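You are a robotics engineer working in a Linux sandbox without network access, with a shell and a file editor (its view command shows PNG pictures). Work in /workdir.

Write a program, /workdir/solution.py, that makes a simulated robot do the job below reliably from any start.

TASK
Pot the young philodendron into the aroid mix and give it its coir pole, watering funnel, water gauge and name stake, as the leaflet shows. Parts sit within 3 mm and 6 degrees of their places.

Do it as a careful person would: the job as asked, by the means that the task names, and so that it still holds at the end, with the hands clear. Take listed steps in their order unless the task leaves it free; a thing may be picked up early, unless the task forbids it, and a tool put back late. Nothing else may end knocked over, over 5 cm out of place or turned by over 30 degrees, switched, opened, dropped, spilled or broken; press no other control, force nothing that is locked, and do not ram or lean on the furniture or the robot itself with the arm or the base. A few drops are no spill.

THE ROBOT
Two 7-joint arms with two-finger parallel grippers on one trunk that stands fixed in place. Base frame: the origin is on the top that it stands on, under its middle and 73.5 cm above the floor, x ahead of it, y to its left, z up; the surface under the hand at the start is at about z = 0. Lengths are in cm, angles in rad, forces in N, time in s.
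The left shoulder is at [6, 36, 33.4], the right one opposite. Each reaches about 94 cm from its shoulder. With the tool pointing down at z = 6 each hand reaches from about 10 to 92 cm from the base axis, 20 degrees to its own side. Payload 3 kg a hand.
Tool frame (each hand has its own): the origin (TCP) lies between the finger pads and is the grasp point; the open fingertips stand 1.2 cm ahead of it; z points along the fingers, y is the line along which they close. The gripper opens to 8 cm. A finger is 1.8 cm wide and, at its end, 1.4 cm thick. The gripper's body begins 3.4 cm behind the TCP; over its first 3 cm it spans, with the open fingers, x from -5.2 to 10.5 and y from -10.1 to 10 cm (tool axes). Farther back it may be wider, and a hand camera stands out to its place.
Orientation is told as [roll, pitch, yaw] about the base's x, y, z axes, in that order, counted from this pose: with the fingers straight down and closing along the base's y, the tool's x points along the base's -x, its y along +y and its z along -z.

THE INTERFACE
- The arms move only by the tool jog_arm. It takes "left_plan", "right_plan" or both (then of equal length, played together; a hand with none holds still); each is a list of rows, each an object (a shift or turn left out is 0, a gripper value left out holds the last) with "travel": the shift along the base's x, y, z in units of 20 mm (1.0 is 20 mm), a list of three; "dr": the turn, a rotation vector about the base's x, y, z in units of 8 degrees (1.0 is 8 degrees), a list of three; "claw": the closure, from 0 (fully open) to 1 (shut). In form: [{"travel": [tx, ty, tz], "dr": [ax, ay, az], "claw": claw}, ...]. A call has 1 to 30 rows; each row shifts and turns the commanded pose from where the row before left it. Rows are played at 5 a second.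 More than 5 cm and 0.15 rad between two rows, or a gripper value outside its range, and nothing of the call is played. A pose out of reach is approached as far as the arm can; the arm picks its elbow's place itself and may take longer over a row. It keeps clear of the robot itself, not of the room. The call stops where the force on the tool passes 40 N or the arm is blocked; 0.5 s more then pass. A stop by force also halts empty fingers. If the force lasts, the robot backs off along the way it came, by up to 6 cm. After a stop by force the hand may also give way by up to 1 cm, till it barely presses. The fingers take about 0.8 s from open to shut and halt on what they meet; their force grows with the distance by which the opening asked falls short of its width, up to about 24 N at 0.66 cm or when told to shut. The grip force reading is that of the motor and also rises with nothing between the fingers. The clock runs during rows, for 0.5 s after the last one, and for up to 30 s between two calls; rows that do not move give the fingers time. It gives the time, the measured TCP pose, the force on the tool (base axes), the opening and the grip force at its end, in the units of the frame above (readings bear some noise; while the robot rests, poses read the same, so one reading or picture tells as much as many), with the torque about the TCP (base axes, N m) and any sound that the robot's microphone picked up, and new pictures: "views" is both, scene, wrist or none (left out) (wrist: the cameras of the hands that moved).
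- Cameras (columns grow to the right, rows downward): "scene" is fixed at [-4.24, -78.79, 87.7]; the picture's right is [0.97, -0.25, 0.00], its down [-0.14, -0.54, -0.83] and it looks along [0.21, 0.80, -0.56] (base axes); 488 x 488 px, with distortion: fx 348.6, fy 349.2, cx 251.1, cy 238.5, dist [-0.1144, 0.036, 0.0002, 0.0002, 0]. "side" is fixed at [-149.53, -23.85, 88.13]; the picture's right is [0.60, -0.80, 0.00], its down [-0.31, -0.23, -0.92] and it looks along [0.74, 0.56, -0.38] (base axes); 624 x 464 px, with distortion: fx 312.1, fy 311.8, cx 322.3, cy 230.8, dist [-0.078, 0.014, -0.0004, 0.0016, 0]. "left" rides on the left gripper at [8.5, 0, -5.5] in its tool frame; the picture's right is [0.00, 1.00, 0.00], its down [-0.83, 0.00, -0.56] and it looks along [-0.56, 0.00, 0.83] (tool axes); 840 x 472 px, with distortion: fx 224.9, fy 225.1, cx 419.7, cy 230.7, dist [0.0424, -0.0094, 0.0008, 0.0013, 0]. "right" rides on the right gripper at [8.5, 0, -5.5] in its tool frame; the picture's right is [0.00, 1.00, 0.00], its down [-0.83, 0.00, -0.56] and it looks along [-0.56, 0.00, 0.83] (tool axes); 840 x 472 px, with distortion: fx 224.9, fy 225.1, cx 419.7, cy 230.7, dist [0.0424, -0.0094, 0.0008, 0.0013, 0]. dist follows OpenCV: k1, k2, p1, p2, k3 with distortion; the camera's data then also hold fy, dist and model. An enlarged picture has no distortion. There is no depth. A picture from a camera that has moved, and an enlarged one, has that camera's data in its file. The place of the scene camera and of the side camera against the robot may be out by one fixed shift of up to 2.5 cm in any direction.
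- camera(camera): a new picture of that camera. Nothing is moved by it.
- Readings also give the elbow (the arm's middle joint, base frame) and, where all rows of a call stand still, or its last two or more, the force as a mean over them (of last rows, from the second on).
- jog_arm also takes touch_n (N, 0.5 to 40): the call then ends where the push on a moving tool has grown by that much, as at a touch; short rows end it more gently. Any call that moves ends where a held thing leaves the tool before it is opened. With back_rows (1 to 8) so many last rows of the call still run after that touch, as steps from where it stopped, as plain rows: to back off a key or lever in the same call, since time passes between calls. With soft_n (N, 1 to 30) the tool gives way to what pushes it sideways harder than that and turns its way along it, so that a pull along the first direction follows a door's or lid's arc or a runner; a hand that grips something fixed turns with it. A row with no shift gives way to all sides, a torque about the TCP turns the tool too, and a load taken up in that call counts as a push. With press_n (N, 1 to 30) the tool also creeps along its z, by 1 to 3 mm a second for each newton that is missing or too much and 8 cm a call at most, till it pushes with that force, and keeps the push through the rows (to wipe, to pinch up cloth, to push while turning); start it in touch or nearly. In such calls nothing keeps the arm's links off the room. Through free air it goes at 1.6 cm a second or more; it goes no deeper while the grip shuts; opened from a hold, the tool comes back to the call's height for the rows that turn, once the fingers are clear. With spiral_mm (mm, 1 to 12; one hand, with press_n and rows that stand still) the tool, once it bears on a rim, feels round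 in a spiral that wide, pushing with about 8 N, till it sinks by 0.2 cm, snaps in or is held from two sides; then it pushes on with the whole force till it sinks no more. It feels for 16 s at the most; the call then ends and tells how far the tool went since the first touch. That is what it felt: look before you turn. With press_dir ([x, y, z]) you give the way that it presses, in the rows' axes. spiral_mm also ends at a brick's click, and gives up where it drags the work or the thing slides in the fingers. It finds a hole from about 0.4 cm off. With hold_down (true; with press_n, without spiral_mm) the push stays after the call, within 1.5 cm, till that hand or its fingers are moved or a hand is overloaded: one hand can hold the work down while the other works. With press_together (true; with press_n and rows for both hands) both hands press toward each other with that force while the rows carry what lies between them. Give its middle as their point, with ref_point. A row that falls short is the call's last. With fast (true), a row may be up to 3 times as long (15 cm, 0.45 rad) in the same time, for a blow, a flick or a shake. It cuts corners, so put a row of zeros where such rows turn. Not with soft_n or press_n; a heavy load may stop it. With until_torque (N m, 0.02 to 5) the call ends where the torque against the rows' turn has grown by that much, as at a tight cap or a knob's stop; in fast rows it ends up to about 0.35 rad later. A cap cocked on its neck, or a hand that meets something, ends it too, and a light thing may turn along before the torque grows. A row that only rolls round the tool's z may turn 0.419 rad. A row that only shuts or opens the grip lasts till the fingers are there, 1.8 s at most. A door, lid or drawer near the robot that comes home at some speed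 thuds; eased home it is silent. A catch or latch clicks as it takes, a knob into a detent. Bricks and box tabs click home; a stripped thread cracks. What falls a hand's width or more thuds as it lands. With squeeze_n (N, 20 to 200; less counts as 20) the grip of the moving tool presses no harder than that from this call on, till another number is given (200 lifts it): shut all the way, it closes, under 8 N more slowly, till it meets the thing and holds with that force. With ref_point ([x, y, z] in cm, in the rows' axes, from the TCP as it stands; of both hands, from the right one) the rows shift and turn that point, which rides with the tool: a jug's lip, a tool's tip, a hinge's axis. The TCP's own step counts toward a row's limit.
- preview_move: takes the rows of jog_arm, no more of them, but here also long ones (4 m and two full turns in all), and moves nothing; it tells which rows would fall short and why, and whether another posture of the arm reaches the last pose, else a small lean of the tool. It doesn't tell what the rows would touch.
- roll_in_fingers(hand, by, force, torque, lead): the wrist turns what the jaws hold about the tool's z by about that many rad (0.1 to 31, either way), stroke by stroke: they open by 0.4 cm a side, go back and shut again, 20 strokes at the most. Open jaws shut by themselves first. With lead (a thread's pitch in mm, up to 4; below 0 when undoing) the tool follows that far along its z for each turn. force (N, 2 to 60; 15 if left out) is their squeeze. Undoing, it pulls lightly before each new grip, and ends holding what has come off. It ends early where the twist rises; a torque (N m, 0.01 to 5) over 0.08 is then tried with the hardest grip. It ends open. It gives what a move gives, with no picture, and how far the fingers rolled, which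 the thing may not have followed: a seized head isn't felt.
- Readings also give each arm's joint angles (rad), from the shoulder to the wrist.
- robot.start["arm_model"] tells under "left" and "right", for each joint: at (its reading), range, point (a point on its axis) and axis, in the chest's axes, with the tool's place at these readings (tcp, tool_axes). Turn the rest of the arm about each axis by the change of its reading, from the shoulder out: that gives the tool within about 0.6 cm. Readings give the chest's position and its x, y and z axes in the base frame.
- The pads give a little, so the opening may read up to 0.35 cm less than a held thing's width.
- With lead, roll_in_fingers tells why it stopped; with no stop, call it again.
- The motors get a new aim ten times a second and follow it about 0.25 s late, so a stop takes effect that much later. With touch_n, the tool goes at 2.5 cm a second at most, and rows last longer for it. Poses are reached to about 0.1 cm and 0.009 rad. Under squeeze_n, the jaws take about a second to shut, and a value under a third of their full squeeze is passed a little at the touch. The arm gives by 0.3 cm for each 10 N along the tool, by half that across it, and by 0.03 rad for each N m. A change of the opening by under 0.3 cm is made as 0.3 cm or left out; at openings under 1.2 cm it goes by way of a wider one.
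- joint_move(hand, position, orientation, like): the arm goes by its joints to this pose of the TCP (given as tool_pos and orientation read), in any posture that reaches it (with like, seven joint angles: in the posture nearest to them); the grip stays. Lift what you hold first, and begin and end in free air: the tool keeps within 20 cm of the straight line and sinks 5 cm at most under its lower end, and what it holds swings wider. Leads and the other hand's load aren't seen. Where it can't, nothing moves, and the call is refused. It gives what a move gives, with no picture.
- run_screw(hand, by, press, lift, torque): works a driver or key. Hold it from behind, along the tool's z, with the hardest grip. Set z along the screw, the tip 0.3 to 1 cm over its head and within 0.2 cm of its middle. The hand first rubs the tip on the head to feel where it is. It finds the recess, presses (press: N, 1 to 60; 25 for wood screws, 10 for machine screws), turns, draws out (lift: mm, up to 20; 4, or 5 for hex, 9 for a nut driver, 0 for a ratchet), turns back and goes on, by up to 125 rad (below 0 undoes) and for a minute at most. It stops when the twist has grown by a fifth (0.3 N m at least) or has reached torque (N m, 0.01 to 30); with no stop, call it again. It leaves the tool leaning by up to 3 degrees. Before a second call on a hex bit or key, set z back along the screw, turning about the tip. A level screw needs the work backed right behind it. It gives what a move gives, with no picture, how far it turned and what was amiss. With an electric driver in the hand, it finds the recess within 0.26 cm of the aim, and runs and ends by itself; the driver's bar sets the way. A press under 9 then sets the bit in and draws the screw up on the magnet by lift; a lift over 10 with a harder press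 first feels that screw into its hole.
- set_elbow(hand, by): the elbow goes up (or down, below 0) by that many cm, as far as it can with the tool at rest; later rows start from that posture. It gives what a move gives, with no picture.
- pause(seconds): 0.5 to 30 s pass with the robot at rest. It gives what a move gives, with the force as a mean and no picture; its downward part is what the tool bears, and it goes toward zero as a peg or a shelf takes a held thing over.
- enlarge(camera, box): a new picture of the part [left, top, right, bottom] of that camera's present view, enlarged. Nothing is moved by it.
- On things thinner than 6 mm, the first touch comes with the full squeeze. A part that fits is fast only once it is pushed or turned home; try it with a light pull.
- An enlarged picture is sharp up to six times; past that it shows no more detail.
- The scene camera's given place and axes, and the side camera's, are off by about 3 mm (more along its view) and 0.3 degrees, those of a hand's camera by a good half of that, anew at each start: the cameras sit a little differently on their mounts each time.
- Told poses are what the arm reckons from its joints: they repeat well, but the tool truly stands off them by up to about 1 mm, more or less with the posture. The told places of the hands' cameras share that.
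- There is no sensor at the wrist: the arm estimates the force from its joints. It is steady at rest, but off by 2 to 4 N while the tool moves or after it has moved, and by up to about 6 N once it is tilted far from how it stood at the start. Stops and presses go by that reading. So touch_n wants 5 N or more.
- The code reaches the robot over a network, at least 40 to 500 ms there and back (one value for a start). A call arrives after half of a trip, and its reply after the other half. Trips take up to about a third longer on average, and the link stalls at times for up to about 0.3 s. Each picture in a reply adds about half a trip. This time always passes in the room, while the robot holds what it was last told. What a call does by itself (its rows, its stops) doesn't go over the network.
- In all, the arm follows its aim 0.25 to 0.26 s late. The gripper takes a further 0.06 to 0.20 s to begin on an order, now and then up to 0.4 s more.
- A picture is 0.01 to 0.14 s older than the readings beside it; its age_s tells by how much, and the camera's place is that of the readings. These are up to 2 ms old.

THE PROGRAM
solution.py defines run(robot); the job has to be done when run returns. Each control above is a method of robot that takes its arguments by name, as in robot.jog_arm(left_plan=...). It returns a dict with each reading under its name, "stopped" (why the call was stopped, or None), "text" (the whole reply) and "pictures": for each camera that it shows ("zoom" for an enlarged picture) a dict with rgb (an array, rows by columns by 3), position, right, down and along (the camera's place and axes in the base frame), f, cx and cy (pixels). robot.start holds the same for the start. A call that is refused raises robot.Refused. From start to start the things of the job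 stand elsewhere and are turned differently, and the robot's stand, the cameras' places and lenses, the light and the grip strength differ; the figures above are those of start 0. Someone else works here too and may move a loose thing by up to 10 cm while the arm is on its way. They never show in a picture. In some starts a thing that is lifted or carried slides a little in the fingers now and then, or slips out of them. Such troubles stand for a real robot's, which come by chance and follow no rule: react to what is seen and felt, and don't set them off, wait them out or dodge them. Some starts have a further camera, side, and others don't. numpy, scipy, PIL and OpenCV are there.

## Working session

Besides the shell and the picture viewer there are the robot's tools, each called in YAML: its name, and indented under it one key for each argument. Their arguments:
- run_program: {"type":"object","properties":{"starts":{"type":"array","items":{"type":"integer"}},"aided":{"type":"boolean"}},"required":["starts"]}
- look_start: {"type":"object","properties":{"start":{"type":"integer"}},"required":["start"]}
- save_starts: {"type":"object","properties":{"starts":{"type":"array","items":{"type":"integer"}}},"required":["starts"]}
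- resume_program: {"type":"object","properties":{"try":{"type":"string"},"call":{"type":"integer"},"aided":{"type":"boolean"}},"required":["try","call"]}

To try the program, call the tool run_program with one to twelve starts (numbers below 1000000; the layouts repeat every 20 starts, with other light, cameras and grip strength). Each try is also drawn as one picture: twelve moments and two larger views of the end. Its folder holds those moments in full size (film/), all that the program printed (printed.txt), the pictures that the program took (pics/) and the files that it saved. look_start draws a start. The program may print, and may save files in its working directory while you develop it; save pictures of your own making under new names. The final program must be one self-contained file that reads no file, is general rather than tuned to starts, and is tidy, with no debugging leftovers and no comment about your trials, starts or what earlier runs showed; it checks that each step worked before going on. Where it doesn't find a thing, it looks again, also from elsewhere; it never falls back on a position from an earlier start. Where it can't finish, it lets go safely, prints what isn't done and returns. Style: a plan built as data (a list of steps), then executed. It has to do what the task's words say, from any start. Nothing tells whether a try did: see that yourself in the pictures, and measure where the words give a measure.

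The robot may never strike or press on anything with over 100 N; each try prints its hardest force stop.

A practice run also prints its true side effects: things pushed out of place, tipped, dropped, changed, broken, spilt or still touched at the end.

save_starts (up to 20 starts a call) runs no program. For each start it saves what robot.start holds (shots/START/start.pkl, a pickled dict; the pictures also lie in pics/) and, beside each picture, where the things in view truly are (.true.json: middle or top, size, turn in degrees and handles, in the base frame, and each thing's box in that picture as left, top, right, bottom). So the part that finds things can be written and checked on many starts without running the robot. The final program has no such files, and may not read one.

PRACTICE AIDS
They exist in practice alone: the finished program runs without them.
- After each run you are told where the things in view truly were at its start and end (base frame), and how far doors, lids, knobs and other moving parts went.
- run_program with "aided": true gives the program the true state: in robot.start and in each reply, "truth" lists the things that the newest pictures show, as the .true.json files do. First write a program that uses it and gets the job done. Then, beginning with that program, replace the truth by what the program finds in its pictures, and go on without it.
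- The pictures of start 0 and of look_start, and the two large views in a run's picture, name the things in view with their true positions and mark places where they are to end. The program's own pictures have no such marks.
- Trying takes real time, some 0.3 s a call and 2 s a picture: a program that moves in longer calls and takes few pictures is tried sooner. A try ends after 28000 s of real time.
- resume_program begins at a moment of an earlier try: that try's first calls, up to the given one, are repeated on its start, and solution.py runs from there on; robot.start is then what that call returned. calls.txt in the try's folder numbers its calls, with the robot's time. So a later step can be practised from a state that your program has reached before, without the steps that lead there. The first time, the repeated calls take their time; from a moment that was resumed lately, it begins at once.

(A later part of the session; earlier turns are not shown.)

View /workdir/view/a.png

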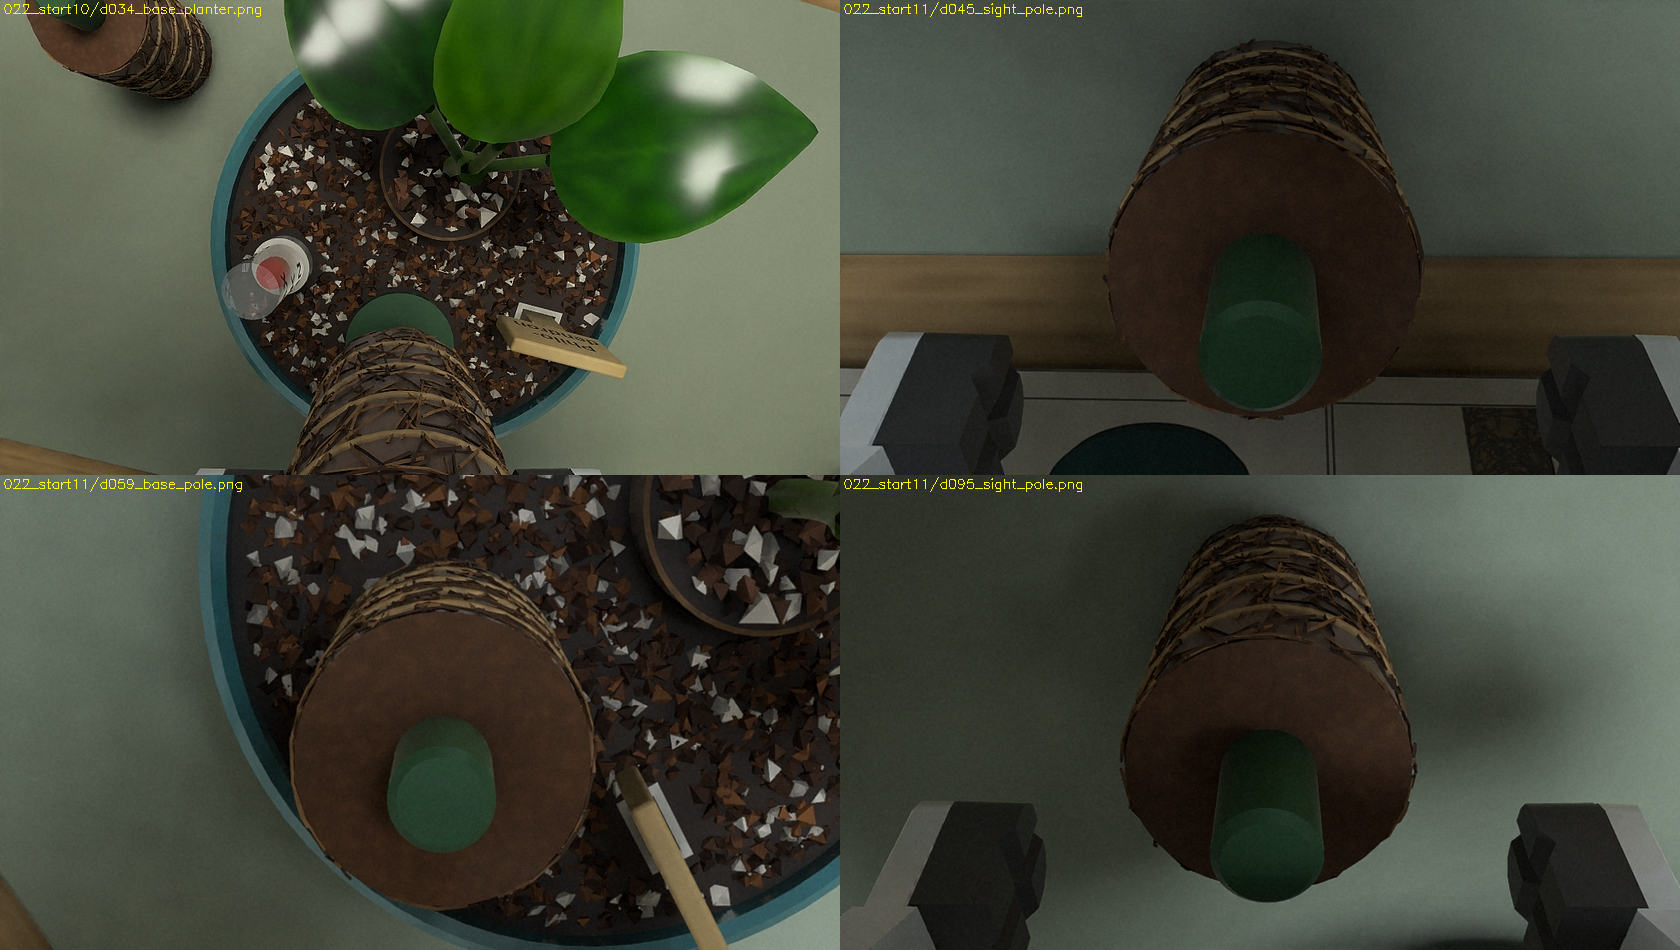

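```bash
cd /workdir; wc -l dev/src/*.py; cat dev/src/1_geometry.py dev/src/2_shapes.py
```

```text
   94 dev/src/1_geometry.py
  229 dev/src/2_shapes.py
  347 dev/src/3_vision.py
  244 dev/src/4_hand.py
  202 dev/src/5_bench.py
  204 dev/src/6_scout.py
  191 dev/src/7_job.py
    4 dev/src/x_cfg.py
   36 dev/src/x_drop.py
   14 dev/src/x_exp.py
   90 dev/src/x_spy.py
 1655 total
"""Pots a young philodendron and fits its water gauge, name stake, coir pole and funnel.

Lengths are in cm and angles in rad. A pose is a 4 x 4 matrix; a stance is the tool's
[x, y, z, roll, pitch, yaw], with the yaw counted on past half a turn as the wrist does.
"""
import copy
import math
from collections import deque, namedtuple

import cv2
import numpy as np
from scipy.spatial.transform import Rotation

DEG = math.pi / 180
FINGERS_DOWN = np.diag([-1.0, 1.0, -1.0, 1.0])


class Trouble(Exception):
    """A try at a step did not work out."""


class Hopeless(Exception):
    """The job can't be finished."""


# ---------------------------------------------------------------- geometry

def pose(x=0.0, y=0.0, z=0.0, roll=0.0, pitch=0.0, yaw=0.0):
    matrix = np.eye(4)
    matrix[:3, :3] = Rotation.from_euler('xyz', [roll, pitch, yaw]).as_matrix()
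    matrix[:3, 3] = x, y, z
    return matrix


def nudge(step):
    """The pose of a shift and a rotation vector."""
    matrix = np.eye(4)
    matrix[:3, :3] = cv2.Rodrigues(np.array(step[3:], float))[0]
    matrix[:3, 3] = step[:3]
    return matrix


def inverse(matrix):
    return np.linalg.inv(matrix)


def moved(matrix, points):
    """Points carried by a pose, or by each of a stack of poses."""
    return points @ np.swapaxes(matrix[..., :3, :3], -1, -2) + matrix[..., None, :3, 3]


def tilt(matrix):
    return math.acos(np.clip(matrix[2, 2], -1, 1))


def heading(matrix):
    return math.atan2(matrix[1, 0] - matrix[0, 1], matrix[0, 0] + matrix[1, 1])


def wrapped(angle, around=0.0):
    return (angle - around + math.pi) % math.tau - math.pi + around


def apart(a, b):
    return float(np.linalg.norm(a[:3, 3] - b[:3, 3]))


def tool_poses(stances):
    stances = np.atleast_2d(stances)
    matrices = np.tile(np.eye(4), (len(stances), 1, 1))
    matrices[:, :3, :3] = Rotation.from_euler('xyz', stances[:, 3:]).as_matrix()
    matrices[:, :3, 3] = stances[:, :3]
    return matrices @ FINGERS_DOWN


def gulf(a, b):
    """The largest difference between two stances, a turn counted at 10 cm from its axis."""
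    return (np.abs(a - b) * (1, 1, 1, 10, 10, 10)).max()


def raised(stance, by):
    return stance + np.array([0, 0, by, 0, 0, 0])


def backed(stance, by):
    """The stance drawn back along the fingers."""
    return stance - np.r_[by * tool_poses(stance)[0, :3, 2], 0, 0, 0]


def lattice(low, high, spacing):
    """Points on the faces of a box."""
    axes = [np.linspace(a, b, max(2, math.ceil((b - a) / spacing) + 1)) for a, b in zip(low, high)]
    points = np.stack(np.meshgrid(*axes), -1).reshape(-1, 3)
    return points[(np.isclose(points, low) | np.isclose(points, high)).any(1)]


# ---------------------------------------------------------------- the things

Piece = namedtuple('Piece', 'colour points bulk sharp', defaults=(True,))

# A grip: the point held, how far ahead of the TCP it lies, the tool's headings and its liked, least
# and most pitch (degrees, in the thing's axes), the opening to come and go with, the width held,
# and how far the thing twists between the pads as it is lifted.
Grip = namedtuple('Grip', 'point ahead headings pitches opening release width twist', defaults=(0,))

ANY_HEADING = tuple(range(0, 360, 15))


class Shape:
    """A thing as convex pieces, with z up from its foot.

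    Its mark is a colour and a radius to spot it by. Falls are the headings it can tip over to, each with
    the angle it comes to rest at, and rescues are the grips for then. Blur is the least slide between
    the fingers that a picture can tell. A hollow thing goes over a peg.
    """

    def __init__(self, name, pieces, mark=None, grips=(), falls=(), rescues=(), blur=0.1,
                 is_round=False, is_soft=False, is_hollow=False):
        self.name, self.pieces, self.mark, self.blur = name, pieces, mark, blur
        self.grips, self.falls, self.rescues = grips, falls, rescues
        self.is_round, self.is_soft, self.is_hollow = is_round, is_soft, is_hollow
        self.points = np.concatenate([piece.points for piece in pieces])
        self.middle = (self.points.min(0) + self.points.max(0)) / 2

    def above(self, height):
        """The shape without what lies under a height."""
        pieces = [piece._replace(points=np.maximum(piece.points, (-99, -99, height)))
                  for piece in self.pieces if piece.points[:, 2].max() > height]
        return Shape(self.name, pieces, self.mark, is_round=self.is_round)

    def skin(self):
        halves = [np.split(piece.points, 2) for piece in self.pieces]
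        return np.concatenate([np.linspace(*pair, 7).reshape(-1, 3) for pair in halves])


def drum(colour, low, high, radius, top_radius=None, at=(0.0, 0.0)):
    """An upright cylinder or cone; a disc where low and high are the same."""
    top_radius = top_radius or radius
    turn = np.linspace(0, math.tau, 48 if radius > 3 else 32, endpoint=False)
    rings = [np.stack([at[0] + r * np.cos(turn), at[1] + r * np.sin(turn), np.full(len(turn), h)], 1)
             for h, r in sorted({(low, radius), (high, top_radius)})]
    bulk = [(*at, low + (high - low) * t, radius + (top_radius - radius) * t)
            for t in np.linspace(0, 1, math.ceil((high - low) / 2) + 1)]
    return Piece(colour, np.concatenate(rings), np.array(bulk))


def block(colour, low, high, size, at=(0.0, 0.0)):
    corners = np.array([(at[0] + sx * size[0] / 2, at[1] + sy * size[1] / 2, h)
                        for h in sorted({low, high}) for sx in (-1, 1) for sy in (-1, 1)])
    bulk = np.unique(lattice(corners.min(0), corners.max(0), 2.0), axis=0)
    return Piece(colour, corners, np.c_[bulk, np.full(len(bulk), 0.2)])


def stalk(start, end, radius):
    ring = drum('stalk', 0, 0, radius).points[::4]
    bulk = np.c_[np.linspace(start, end, 4), np.full(4, radius)]
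    return Piece('stalk', np.r_[ring + start, ring + end], bulk)


def leaf(base, tip, side, arch):
    along = np.linspace(0, 1, 12)[:, None] ** 1.3
    rib = base + along * np.subtract(tip, base) + np.sin(math.pi * along) * arch
    half = np.abs(np.sin(math.pi * along ** 0.61)) ** 0.85 * side
    rim = np.concatenate([rib + half, (rib - half)[1:-1]])
    return Piece('leaf', rim, np.c_[rim[1::2], np.full(len(rim[1::2]), 0.3)])


SOIL_HEIGHT = 8.53
BOARD_THICKNESS = 0.9

PLANTER = Shape('planter', (
    drum('glaze', 0, 9.08, 6.5, 7.5)._replace(sharp=False),
    drum('rim', 9.08, 9.08, 7.5),
    drum('soil', 9.1, 9.1, 6.98),
    drum('hole', 8.5, 8.5, 2.31, at=(0, -3.1)),
    drum('white', SOIL_HEIGHT, SOIL_HEIGHT, 0.96, at=(4.8, 1.6)),
    drum('hole', SOIL_HEIGHT, SOIL_HEIGHT, 0.61, at=(4.8, 1.6)),
    block('white', SOIL_HEIGHT, SOIL_HEIGHT, (1.73, 0.95), at=(-4.7, 1.2)),
    block('hole', SOIL_HEIGHT, SOIL_HEIGHT, (1.21, 0.46), at=(-4.7, 1.2)),
    drum('green', 8.5, 8.93, 2.0, at=(0, 3.4)),
    drum('green', 8.93, 10.85, 0.7, at=(0, 3.4)),
), ('soil', 5.0))

PLANT = Shape('philodendron', (
    drum('pot', 0, 4.74, 1.97, 2.38),
    drum('soil', 4.74, 4.74, 2.24),
    stalk((0.03, -0.25, 4.6), (-0.04, -0.1, 9.63), 0.32),
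    leaf((-0.01, -1.69, 9.4), (-1.05, -5.8, 9.86), (1.64, -0.56, 0.06), (-0.27, -0.07, 0.04)),
    leaf((1.24, -0.92, 10.47), (4.65, -3.28, 10.91), (0.89, 1.37, 0.01), (0.24, -0.11, 0.34)),
    leaf((-1.23, -0.62, 10.88), (-5.38, -1.94, 12.36), (0.46, -1.65, 0.02), (-0.12, 0.1, 0.55)),
    leaf((0.13, -0.34, 12.73), (0.62, -3.57, 15.13), (1.27, 0.19, 0.07), (-0.06, 0.02, 0.44)),
), ('leaf', 2.5), (
    Grip((0.25, -1.5, 13.7), 0, (282,), (10, -5, 20), 4.4, 4.0, 2.6, -5.5),
    Grip((0.25, -1.5, 13.7), 0, (102,), (-10, -20, 5), 4.4, 4.0, 2.6, -5.5),
    Grip((0.25, -1.5, 13.7), 0, (282, 102), (10, -50, 50), 4.4, 4.0, 2.6, -5.5),
), falls=((0, 75), (45, 82), (90, 88), (135, 82), (180, 70), (225, 65), (270, 66), (315, 68)), rescues=(
    Grip((0, -0.17, 7.0), 0, tuple(range(50, 135, 8)), (55, 40, 70), 3.0, 3.0, 0.6),
    Grip((0, 0, 3.6), 0, ANY_HEADING, (65, -105, 105), 7.4, 6.6, 4.6),
), is_soft=True)

GAUGE = Shape('water gauge', (
    drum('white', 0, 2.66, 0.59),
    drum('white', 2.66, 3.47, 1.01),
    drum('clear', 3.47, 7.5, 0.81),
    drum('red', 4.26, 4.87, 0.5),
), ('red', 0.5), (
    Grip((0, 0, 6.4), 0, ANY_HEADING, (10, -50, 55), 4.0, 3.0, 1.6),
), falls=((0, 93),), rescues=(
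    Grip((0, 0, 5.5), 0, ANY_HEADING, (70, -105, 105), 3.6, 3.0, 1.6),
), is_round=True)

STAKE = Shape('name stake', (
    block('bamboo', 0, 5.0, (1.2, 0.42)),
    block('bamboo', 5.0, 7.1, (3.5, 0.42)),
), ('bamboo', 1.0), (
    Grip((-0.45, 0, 6.2), 0, (0, 180), (20, -55, 60), 2.4, 1.6, 0.42),
), falls=((0, 76), (90, 90)), rescues=(
    Grip((-0.5, 0, 6.0), 0, (0, 180), (-35, -105, 105), 3.0, 1.6, 0.42),
    Grip((0, 0, 6.05), 0, (90, 270), (70, -105, 105), 5.4, 4.8, 3.6),
), blur=0.35)

POLE = Shape('pole section', (
    drum('coir', 0, 6.95, 2.15),
    drum('clay', 6.95, 6.95, 2.14),
    drum('green', 6.95, 8.86, 0.7),
), ('coir', 2.0), (
    Grip((0, 0, 5.9), 0, ANY_HEADING, (10, -55, 55), 6.8, 5.6, 4.2),
), falls=((0, 90),), rescues=(
    Grip((0, 0, 5.0), 0, ANY_HEADING, (70, -105, 105), 6.8, 5.6, 4.2),
), is_round=True, is_hollow=True)

FUNNEL = Shape('funnel', (
    drum('green', 0, 2.45, 1.58),
    drum('green', 2.45, 4.79, 1.6, 2.58),
    drum('shade', 4.79, 4.79, 2.26),
), ('green', 2.0), (
    Grip((0, 0, 1.85), 0, ANY_HEADING, (0, -5, 5), 7.4, 7.0, 3.2),
    Grip((0, 0, 4.7), 0.35, ANY_HEADING, (15, -50, 50), 7.6, 6.6, 5.15),
), falls=((0, 78),), rescues=(
    Grip((0, 0, 4.6), 0, ANY_HEADING, (60, -105, 105), 7.6, 6.6, 5.15),
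), is_round=True, is_hollow=True)

HOLDER = Shape('stake holder', (block('wood', 0, 2.55, (5.0, 3.0)),), ('wood', 1.5))
REST = Shape('drilled block', (block('wood', 0, 2.55, (4.0, 4.0)), drum('hole', 2.55, 2.55, 0.7)), ('wood', 1.5))
BOARD = Shape('board', (block('board', 0, 0, (88.0, 32.5)),))
PLANTER_TOP = Shape('planter top', PLANTER.pieces[1:2])
IN_HOLDER = pose(z=0.4)
HOLDER_DEPTH = 2.15


class Seat(namedtuple('Seat', 'base offset depth')):
    """A place on another thing, and how deep a part goes in or on there."""

    @property
    def at(self):
        return self.base.at @ self.offset


class Thing:
    """A shape, the pose of its foot and, if it has one, its seat."""

    def __init__(self, shape, at, seat=None):
        self.shape, self.at, self.seat = shape, at, seat

    @property
    def points(self):
        return moved(self.at, self.shape.points)

    @property
    def middle(self):
        return moved(self.at, self.shape.middle[None])[0]

    @property
    def is_sunk(self):
        """Whether it sits in a hole or over a peg."""
        return self.seat is not None and self.seat.depth > 0

    @property
    def showing(self):
        """The shape without what is sunk in its seat."""
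        return self.shape.above(self.seat.depth) if self.is_sunk and not self.shape.is_hollow else self.shape

    @property
    def fallen(self):
        return tilt(self.at) > 10 * DEG

    def misfit(self):
        """How far the thing is off its seat, where 1 is the most that is let pass."""
        off = inverse(self.seat.at) @ self.at
        shift = moved(off, self.shape.middle[None])[0] - self.shape.middle
        turn = 0 if self.shape.is_round else abs(heading(off))
        return max(math.hypot(*shift[:2]) / 0.45, abs(shift[2]) / 0.35, tilt(off) / (5 * DEG), turn / (4 * DEG))

    def hides(self, other, eye):
        """Whether this thing would be in front, where it and another show at the same spot."""
        if self.seat and self.seat.base is other:
            return True
        if other.seat and other.seat.base is self:
            return False
        return np.linalg.norm(self.middle - eye) < np.linalg.norm(other.middle - eye)

    def columns(self):
        """Rows of x, y, top and radius: what a hand coming from above has to miss."""
        bulk = np.concatenate([piece.bulk for piece in self.shape.pieces])
        points = moved(self.at, bulk[:, :3])
        points[:, 2] += bulk[:, 3] * math.sin(tilt(self.at))
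        return np.c_[points, bulk[:, 3]]


# ---------------------------------------------------------------- the plan

# A step: the part, what it goes on, its place in that thing's axes, and how deep it goes in or on.
Step = namedtuple('Step', 'part shape base offset depth')

PLAN = (
    Step('philodendron', PLANT, 'planter', pose(0, -3.12, 5.6), 2.9),
    Step('water gauge', GAUGE, 'planter', pose(4.8, 1.6, 5.8), 2.75),
    Step('name stake', STAKE, 'planter', pose(-4.7, 1.2, 5.6), 2.95),
    Step('first pole section', POLE, 'planter', pose(0, 3.4, 9.0), 2.0),
    Step('second pole section', POLE, 'first pole section', pose(z=7.0), 2.0),
    Step('third pole section', POLE, 'second pole section', pose(z=7.0), 2.0),
    Step('funnel', FUNNEL, 'third pole section', pose(z=7.0), 2.0),
)
```

```bash
cd /workdir; cat dev/src/3_vision.py
```

```text
# ---------------------------------------------------------------- seeing

# Logs of red / green, blue / green and brightness, each against the board's; then their spreads.
COLOURS = {
    'board': (0.00, -0.01, -0.10, 0.012, 0.025, 0.35),
    'table': (0.26, -0.24, -0.15, 0.02, 0.03, 0.30),
    'wood': (0.255, -0.185, -0.20, 0.025, 0.04, 0.38),
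    'bamboo': (0.205, -0.24, -0.15, 0.03, 0.06, 0.38),
    'white': (0.07, 0.08, 0.05, 0.028, 0.03, 0.38),
    'clear': (0.04, 0.06, -0.20, 0.04, 0.03, 0.25),
    'red': (0.59, 0.05, -0.42, 0.18, 0.05, 0.30),
    'coir': (0.29, -0.18, -1.10, 0.05, 0.07, 0.32),
    'clay': (0.38, -0.16, -0.96, 0.045, 0.05, 0.36),
    'pot': (0.21, -0.045, -1.05, 0.07, 0.06, 0.42),
    'soil': (0.26, -0.02, -0.95, 0.10, 0.075, 0.45),
    'hole': (0.17, 0.03, -1.60, 0.08, 0.12, 0.60),
    'leaf': (-0.50, -0.73, -1.05, 0.16, 0.30, 0.38),
    'stalk': (-0.16, -0.56, -1.27, 0.07, 0.15, 0.30),
    'green': (-0.30, -0.19, -0.87, 0.085, 0.07, 0.40),
    'shade': (-0.43, -0.26, -1.40, 0.12, 0.08, 0.35),
    'rim': (-0.42, 0.16, -0.27, 0.085, 0.03, 0.25),
    'glaze': (-0.19, 0.02, -0.58, 0.07, 0.03, 0.28),
}
UNSEEN = 0.2


def camera_pose(picture):
    matrix = np.eye(4)
    matrix[:3, :3] = np.stack([picture['right'], picture['down'], picture['along']], 1)
    matrix[:3, 3] = picture['position']
    return matrix


def fill(canvas, pixels, value):
    """Paints the convex hull of some pixels and gives the indices of its corners."""
    pixels = np.clip(pixels, -4000, 4000).astype(np.float32)
    corners = cv2.convexHull(pixels, returnPoints=False)[:, 0]
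    cv2.fillConvexPoly(canvas, np.round(pixels[corners] * 16).astype(np.int32), value, shift=4)
    return corners


class View:
    """An enlarged picture from a hand's camera."""

    def __init__(self, picture, hand):
        self.hand = hand
        self.told = camera_pose(picture)
        self.focal = picture['f']
        self.centre = np.array([picture['cx'], picture['cy']])
        self.rgb = picture['rgb'].astype(np.float32)
        self.likenesses = {}
        self.hidden = np.zeros(self.rgb.shape[:2], np.uint8)
        for low, high in hand_boxes(hand.width)[:5]:
            corners = lattice(np.maximum(low, (-9, -99, -6)), high, 99)
            fill(self.hidden, self.pixels(moved(inverse(hand.lens), corners)), 1)
        self.hidden = cv2.dilate(self.hidden, np.ones((5, 5), np.uint8), iterations=1 + int(self.focal / 300))

    @property
    def camera(self):
        return self.told @ self.hand.correction

    def pixels(self, points):
        """Where points given in the camera's axes show."""
        return points[..., :2] / np.maximum(points[..., 2:], 0.5) * self.focal + self.centre

    def cover(self, things):
        """This view without the part that these things take up."""
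        view = copy.copy(self)
        view.likenesses = {}
        for thing in things:
            seen = inverse(self.camera) @ thing.at
            mask = np.zeros_like(self.hidden)
            for piece in thing.showing.pieces:
                points = moved(seen, piece.points)
                if points[:, 2].min() > 1:
                    fill(mask, self.pixels(points), 1)
            view.hidden = view.hidden | cv2.dilate(mask, np.ones((7, 7), np.uint8))
        return view

    def shows(self, points):
        """The share of some points that is in the picture and not hidden."""
        pixels = np.round(self.pixels(moved(inverse(self.camera), points))).astype(int)
        pixels = pixels[((pixels >= 0) & (pixels < self.hidden.shape[::-1])).all(1)]
        return (self.hidden[pixels[:, 1], pixels[:, 0]] == 0).sum() / len(points)

    def board_colour(self):
        """The middle colour of all that is grey-green in the picture."""
        logs = np.log(cv2.GaussianBlur(self.rgb, (0, 0), 2.0) + 5)[self.hidden == 0]
        tint = logs[:, (0, 2)] - logs[:, 1:2]
        middle, wide = np.array([-0.04, -0.16]), np.array([0.11, 0.14])
        for _ in range(3):
            near = (np.abs(tint - middle) < wide).all(1)
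            if near.sum() < 2000:
                return None
            middle, wide = np.median(tint[near], axis=0), np.array([0.03, 0.05])
        return np.median(logs[near], axis=0)

    def paint(self, shape, seen, corner=(0, 0), size=None, shrink=1):
        """A map of which piece shows where (counted from 1), and each piece's outline."""
        eye = inverse(seen)[2, 3]
        order = sorted(range(len(shape.pieces)), key=lambda i: (
            shape.pieces[i].colour != 'clear', i if shape.pieces[i].points[-1, 2] < eye else 99 - i))
        labels = np.zeros(self.hidden.shape if size is None else size[::-1], np.uint8)
        outlines = {}
        for i in order:
            points = shape.pieces[i].points
            pixels = (self.pixels(moved(seen, points)) + 0.5) / shrink - 0.5 - corner
            outlines[i] = points[fill(labels, pixels, i + 1)]
        return labels, outlines

    def ray(self, pixel, height):
        """The point at a height that shows at a pixel."""
        way = self.camera[:3, :3] @ np.r_[(pixel - self.centre) / self.focal, 1]
        return self.camera[:3, 3] + way * (height - self.camera[2, 3]) / min(way[2], -0.05)

    def likeness(self, colour, shrink):
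        """For each pixel of the shrunk picture, how well the colour explains it, from 0 to 1."""
        if shrink not in self.likenesses:
            small = cv2.resize(cv2.GaussianBlur(self.rgb, (0, 0), 1.0), None, fx=1 / shrink, fy=1 / shrink,
                               interpolation=cv2.INTER_AREA)
            logs = np.log(small + 5) - self.hand.board_colour
            tint = np.dstack([logs[..., 0] - logs[..., 1], logs[..., 2] - logs[..., 1], logs.mean(2)])
            odds = np.array([-np.log(model[3:]).sum() - 4 * np.log1p((((tint - model[:3]) / model[3:]) ** 2).sum(2) / 5)
                             for model in COLOURS.values()])
            maps = np.exp(0.4 * (odds - odds.max(0))).astype(np.float32)
            maps[:, cv2.resize(self.hidden, small.shape[1::-1], interpolation=cv2.INTER_NEAREST) > 0] = UNSEEN
            self.likenesses[shrink] = dict(zip(COLOURS, maps))
        return self.likenesses[shrink][colour]

    def spots(self, colour, radius, level):
        """Pixels at the middle of patches of a colour that are about that wide, the clearest first."""
        size = radius * self.focal / (self.camera[2, 3] - level - 3)
        shrink = 2 if size < 20 else 4
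        likeness = self.likeness(colour, shrink)
        near, far = (cv2.GaussianBlur(likeness, (0, 0), k * size / shrink) for k in (0.6, 2.0))
        patch = near - far
        window = np.ones((2 * int(size / shrink) + 1,) * 2, np.uint8)
        rows, columns = np.nonzero((patch == cv2.dilate(patch, window)) & (patch > 0.1))
        order = np.argsort(-patch[rows, columns])
        return np.c_[columns, rows][order] * shrink + (shrink - 1) / 2

    def match(self, shape, at, slack):
        """How well the colours show a shape within slack (cm) of a pose, and where they show it best."""
        seen = inverse(self.camera) @ at
        points = moved(seen, shape.points)
        if points[:, 2].min() < 1.5:
            return 0.0, at
        scale = self.focal / points[:, 2].mean()
        pixels = self.pixels(points)
        shrink = 2 if np.ptp(pixels, axis=0).max() < 200 else 4
        band, play = max(2, round(0.5 * scale / shrink)), math.ceil(slack * scale / shrink)
        limit = np.array(self.hidden.shape[::-1])
        if (pixels.max(0) < 0).any() or (pixels.min(0) > limit).any():
            return 0.0, at
        pixels = np.clip(pixels, -limit, 2 * limit)
        corner = np.floor(pixels.min(0) / shrink).astype(int) - band - 1
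        size = np.ceil(pixels.max(0) / shrink).astype(int) + band + 2 - corner
        labels = self.paint(shape, seen, corner, size, shrink)[0]
        around = (cv2.dilate(labels, np.ones((2 * band + 1,) * 2, np.uint8)) > 0) & (labels == 0)
        colours = [piece.colour for piece in shape.pieces]
        crop = np.array([[1, 0, play - corner[0]], [0, 1, play - corner[1]]], float)
        scores, weights = np.zeros((2 * play + 1,) * 2), 1e-6
        for colour in set(colours):
            inside = np.array([False] + [other == colour for other in colours])[labels]
            if inside.sum() > 3:
                template = (inside / inside.sum() - around / max(1, around.sum())).astype(np.float32)
                part = cv2.warpAffine(self.likeness(colour, shrink), crop, (size + 2 * play).tolist(),
                                      flags=cv2.INTER_NEAREST, borderValue=UNSEEN)
                scores += math.sqrt(inside.sum()) * cv2.matchTemplate(part, template, cv2.TM_CCORR)
                weights += math.sqrt(inside.sum())
        shift = np.array(np.unravel_index(scores.argmax(), scores.shape)[::-1]) - play
        middle = moved(at, shape.middle[None])[0]
        step = self.ray(self.pixels(moved(seen, shape.middle[None])[0]) + shift * shrink, middle[2]) - middle
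        return scores.max() / weights, pose(*step) @ at

    def contour(self, shape, seen):
        """Points of the thing on the edges that should show, with their pixels and normals."""
        labels, outlines = self.paint(shape, seen)
        colours = np.array([''] + [piece.colour for piece in shape.pieces])
        rank = np.zeros(len(colours), int)
        rank[np.array(list(outlines)) + 1] = np.arange(1, len(colours))
        size = np.array(labels.shape[::-1])
        found = []
        for i, corners in outlines.items():
            if not shape.pieces[i].sharp or len(corners) < 3:
                continue
            ring = np.r_[corners, corners[:1]]
            sides = np.diff(self.pixels(moved(seen, ring)), axis=0)
            lengths = np.linalg.norm(sides, axis=1) + 1e-9
            ends = np.cumsum(lengths)
            along = np.linspace(0, ends[-1], int(np.clip(ends[-1] / 5, 24, 150)), endpoint=False) + 0.1
            side = np.minimum(np.searchsorted(ends, along), len(ends) - 1)
            share = 1 - (ends[side] - along) / lengths[side]
            points = ring[side] + share[:, None] * (ring[side + 1] - ring[side])
            pixels = self.pixels(moved(seen, points))
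            normals = sides[side][:, ::-1] * (1, -1) / lengths[side, None]
            keep = ((pixels > 4) & (pixels < size - 5)).all(1)
            points, pixels, normals = points[keep], pixels[keep], normals[keep]
            inner, outer = (np.round(pixels + step * normals).astype(int).T[::-1] for step in (-1.5, 2.5))
            inside, outside = labels[tuple(inner)], labels[tuple(outer)]
            keep = (inside == i + 1) & (rank[outside] < rank[i + 1]) & (colours[outside] != colours[i + 1])
            keep &= self.hidden[tuple(outer)] + self.hidden[tuple(inner)] == 0
            found.append(np.c_[points, pixels, normals, np.full(len(points), i)][keep])
        return np.split(np.concatenate(found + [np.zeros((0, 8))]), (3, 5, 7), axis=1)

    def edges(self, pixels, normals, reach):
        """How far out along each normal the picture's edge lies, and how clear it is."""
        step = max(0.5, reach / 8)
        across = np.arange(-13, 14) * step
        tangents = normals[:, ::-1] * (1, -1)
        spots = (pixels[:, None, None] + across[:, None, None] * normals[:, None, None]
                 + np.arange(-3, 4)[:, None] * max(1.0, step * 0.7) * tangents[:, None, None])
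        spots = spots.reshape(len(pixels), -1, 2).astype(np.float32)
        smooth = cv2.GaussianBlur(self.rgb, (0, 0), max(0.7, step * 0.7))
        profile = cv2.remap(smooth, spots, None, cv2.INTER_LINEAR, borderMode=cv2.BORDER_REPLICATE)
        profile = np.log(profile.reshape(len(pixels), len(across), 7, 3).mean(2) + 25)
        change = sum(weight * (profile[:, 4 + k:23 + k] - profile[:, 4 - k:23 - k])
                     for k, weight in ((1, 0.3), (2, 0.35), (3, 0.2), (4, 0.1)))
        grey = change.mean(2, keepdims=True)
        strength = np.sqrt(grey[..., 0] ** 2 + 3 * ((change - grey) ** 2).sum(2))
        middle = strength[:, 1:-1]
        peaks = middle * ((middle >= strength[:, :-2]) & (middle >= strength[:, 2:]))
        best = (peaks * np.exp(-0.5 * (across[5:-5] / (0.7 * reach)) ** 2)).argmax(1)
        rows = np.arange(len(pixels))
        before, peak, after = (strength[rows, best + k] for k in range(3))
        offset = across[5 + best] + step * np.clip(0.5 * (after - before) / (2 * peak - before - after + 1e-6), -1, 1)
        clarity = peaks[rows, best]
        return offset, clarity ** 2 / (clarity ** 2 + 0.08 ** 2)


Fit = namedtuple('Fit', 'values support')


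def fit_edges(views, shape, seen, values, spread, reach=0.35, rounds=6):
    """Moves a model's outline onto the edges in the pictures.

    seen(values, view) is the pose of the shape in a view's camera. The values are held near
    their first guess by their spread. Edges are sought within reach (cm), then ever closer.
    """
    first, values, spread = np.array(values, float), np.array(values, float), np.array(spread, float)
    support = 0.0
    for turn in range(rounds):
        slopes, offsets, weights, scales = [], [], [], []
        for view in views:
            now = seen(values, view)
            points, pixels, normals, _ = view.contour(shape, now)
            if len(points) < 5:
                continue
            size = view.focal / np.median(moved(now, points)[:, 2])
            span = max(4.0, size * max(0.09, reach * 0.6 ** turn))
            offset, weight = view.edges(pixels, normals, span)
            trials = [view.pixels(moved(seen(values + 1e-4 * unit, view), points)) for unit in np.eye(len(values))]
            slopes.append(np.einsum('knd,nd->nk', (np.array(trials) - pixels) / 1e-4, normals))
            offsets.append(offset), weights.append(weight), scales.append(np.full(len(offset), span / 4))
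        if not slopes:
            return Fit(values, 0.0)
        slopes, offsets, weights, scales = map(np.concatenate, (slopes, offsets, weights, scales))
        change = np.zeros(len(values))
        for widen in (3, 2, 1.5, 1, 1, 1):
            trust = weights / (1 + ((offsets - slopes @ change) / (scales * widen)) ** 2) ** 1.5
            rows = slopes * (trust / scales ** 2 / 4)[:, None]
            normal = rows.T @ slopes + np.diag(spread ** -2.0)
            change = np.linalg.solve(normal, rows.T @ offsets + (first - values) / spread ** 2)
        values += change
        support = float(trust.mean())
    return Fit(values, support)


def turned(shape, at, turn):
    """A pose turned about the shape's middle by a rotation vector in the base's axes."""
    middle = pose(*moved(at, shape.middle[None])[0])
    return middle @ nudge([0, 0, 0, *turn]) @ inverse(middle) @ at


def grounded(shape, at, level):
    return pose(z=level - moved(at, shape.points)[:, 2].min()) @ at


def postures(shape, fallen):
    """The ways a shape stands on a level top, or lies after it has tipped over."""
    if not fallen:
        return [pose(yaw=yaw * DEG) for yaw in (ANY_HEADING[:1] if shape.is_round else ANY_HEADING)]
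    return [pose(pitch=angle * DEG, yaw=yaw * DEG) @ pose(yaw=-side * DEG)
            for side, angle in shape.falls for yaw in ANY_HEADING]


def search(view, shape, spot, level, fallen=False):
    """The best pose, and its score, for a shape whose mark shows at a spot."""
    marked = np.concatenate([piece.points for piece in shape.pieces if piece.colour == shape.mark[0]])
    trials = []
    for posture in postures(shape, fallen):
        at = grounded(shape, posture, level)
        mark = moved(at, marked).mean(0)
        trials.append(view.match(shape, pose(*(view.ray(spot, mark[2]) - mark)) @ at, 1.0 + shape.mark[1] * 0.6))
    axes = np.eye(3) if fallen and shape.is_soft else np.eye(3)[2:] * (fallen or not shape.is_round)
    climbed = []
    for _, at in sorted(trials, key=lambda trial: -trial[0])[:3 if fallen else 1]:
        best = view.match(shape, at, 0.8)
        for step in (10, 10, 5, 5, 2.5) if fallen else (7, 3.5):
            for turn in np.r_[axes, -axes] * step * DEG:
                trial = view.match(shape, grounded(shape, turned(shape, best[1], turn), level), 0.8)
                best = trial if trial[0] > best[0] else best
        climbed.append(best)
    return max(climbed, key=lambda trial: trial[0])


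def locate(views, shape, at, spread, reach=0.35):
    """Refines a pose by the edges; spread is its doubt along and about the base's axes."""
    foot = pose(*at[:3, 3])
    rest = inverse(foot) @ at
    if shape.is_round and tilt(at) < 10 * DEG:
        spread = (*spread[:5], 0)
    fit = fit_edges(views, shape, lambda values, view: inverse(view.camera) @ foot @ nudge(values) @ rest,
                    np.zeros(6), np.maximum(spread, 1e-4), reach)
    return fit.support, foot @ nudge(fit.values) @ rest


def locate_held(view, shape, at):
    """Refines the pose, in the tool's axes, of a thing that can slide and swing between the pads.

    A soft thing is drawn together between them, which is allowed for and then left out. A thin one
    shows only its edge, which tells nothing of a swing.
    """
    def seen(values, _):
        return inverse(view.hand.lens) @ np.diag([1, values[6], 1, 1]) @ shifted(values[:6])

    def shifted(values):
        return plumb @ nudge(values) @ inverse(plumb) @ at

    down = -view.hand.tool[2, :3]
    plumb = pose(pitch=math.atan2(down[0], down[2]))
    squash, spread, kept = 1.0, (0.3, 0.05, 0.3, 0.01, 0.1, 0.01, 1e-4), (1, 0, 1, 0, 1, 0)
    guesses = [(slide, 0) for slide in (0, 0.5, 1, 1.5, 2, 2.5)]
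    if shape.is_soft:
        squash, spread = min(1.0, view.hand.width / 2.3), (0.3, 0.15, 0.3, 0.1, 0.12, 0.15, 0.1)
    if view.hand.width < 0.55:
        spread, kept = (0.1, 0.05, 0.3, 0.01, 1e-4, 0.01, 1e-4), (0, 0, 1, 0, 0, 0)
    else:
        guesses += [(slide, swing) for slide, size in ((0, 0.12), (0.5, 0.25), (1.5, 0.15)) for swing in (size, -size)]
    best = fit_edges([view], shape, seen, [0] * 6 + [squash], spread, reach=0.25)
    for slide, swing in guesses:
        fit = fit_edges([view], shape, seen, [0, 0, slide, 0, swing, 0, squash], spread, reach=0.5, rounds=7)
        if fit.support > best.support + 0.04:
            best = fit_edges([view], shape, seen, fit.values, spread, reach=0.25)
    return best.support, shifted(best.values[:6] * kept)
```

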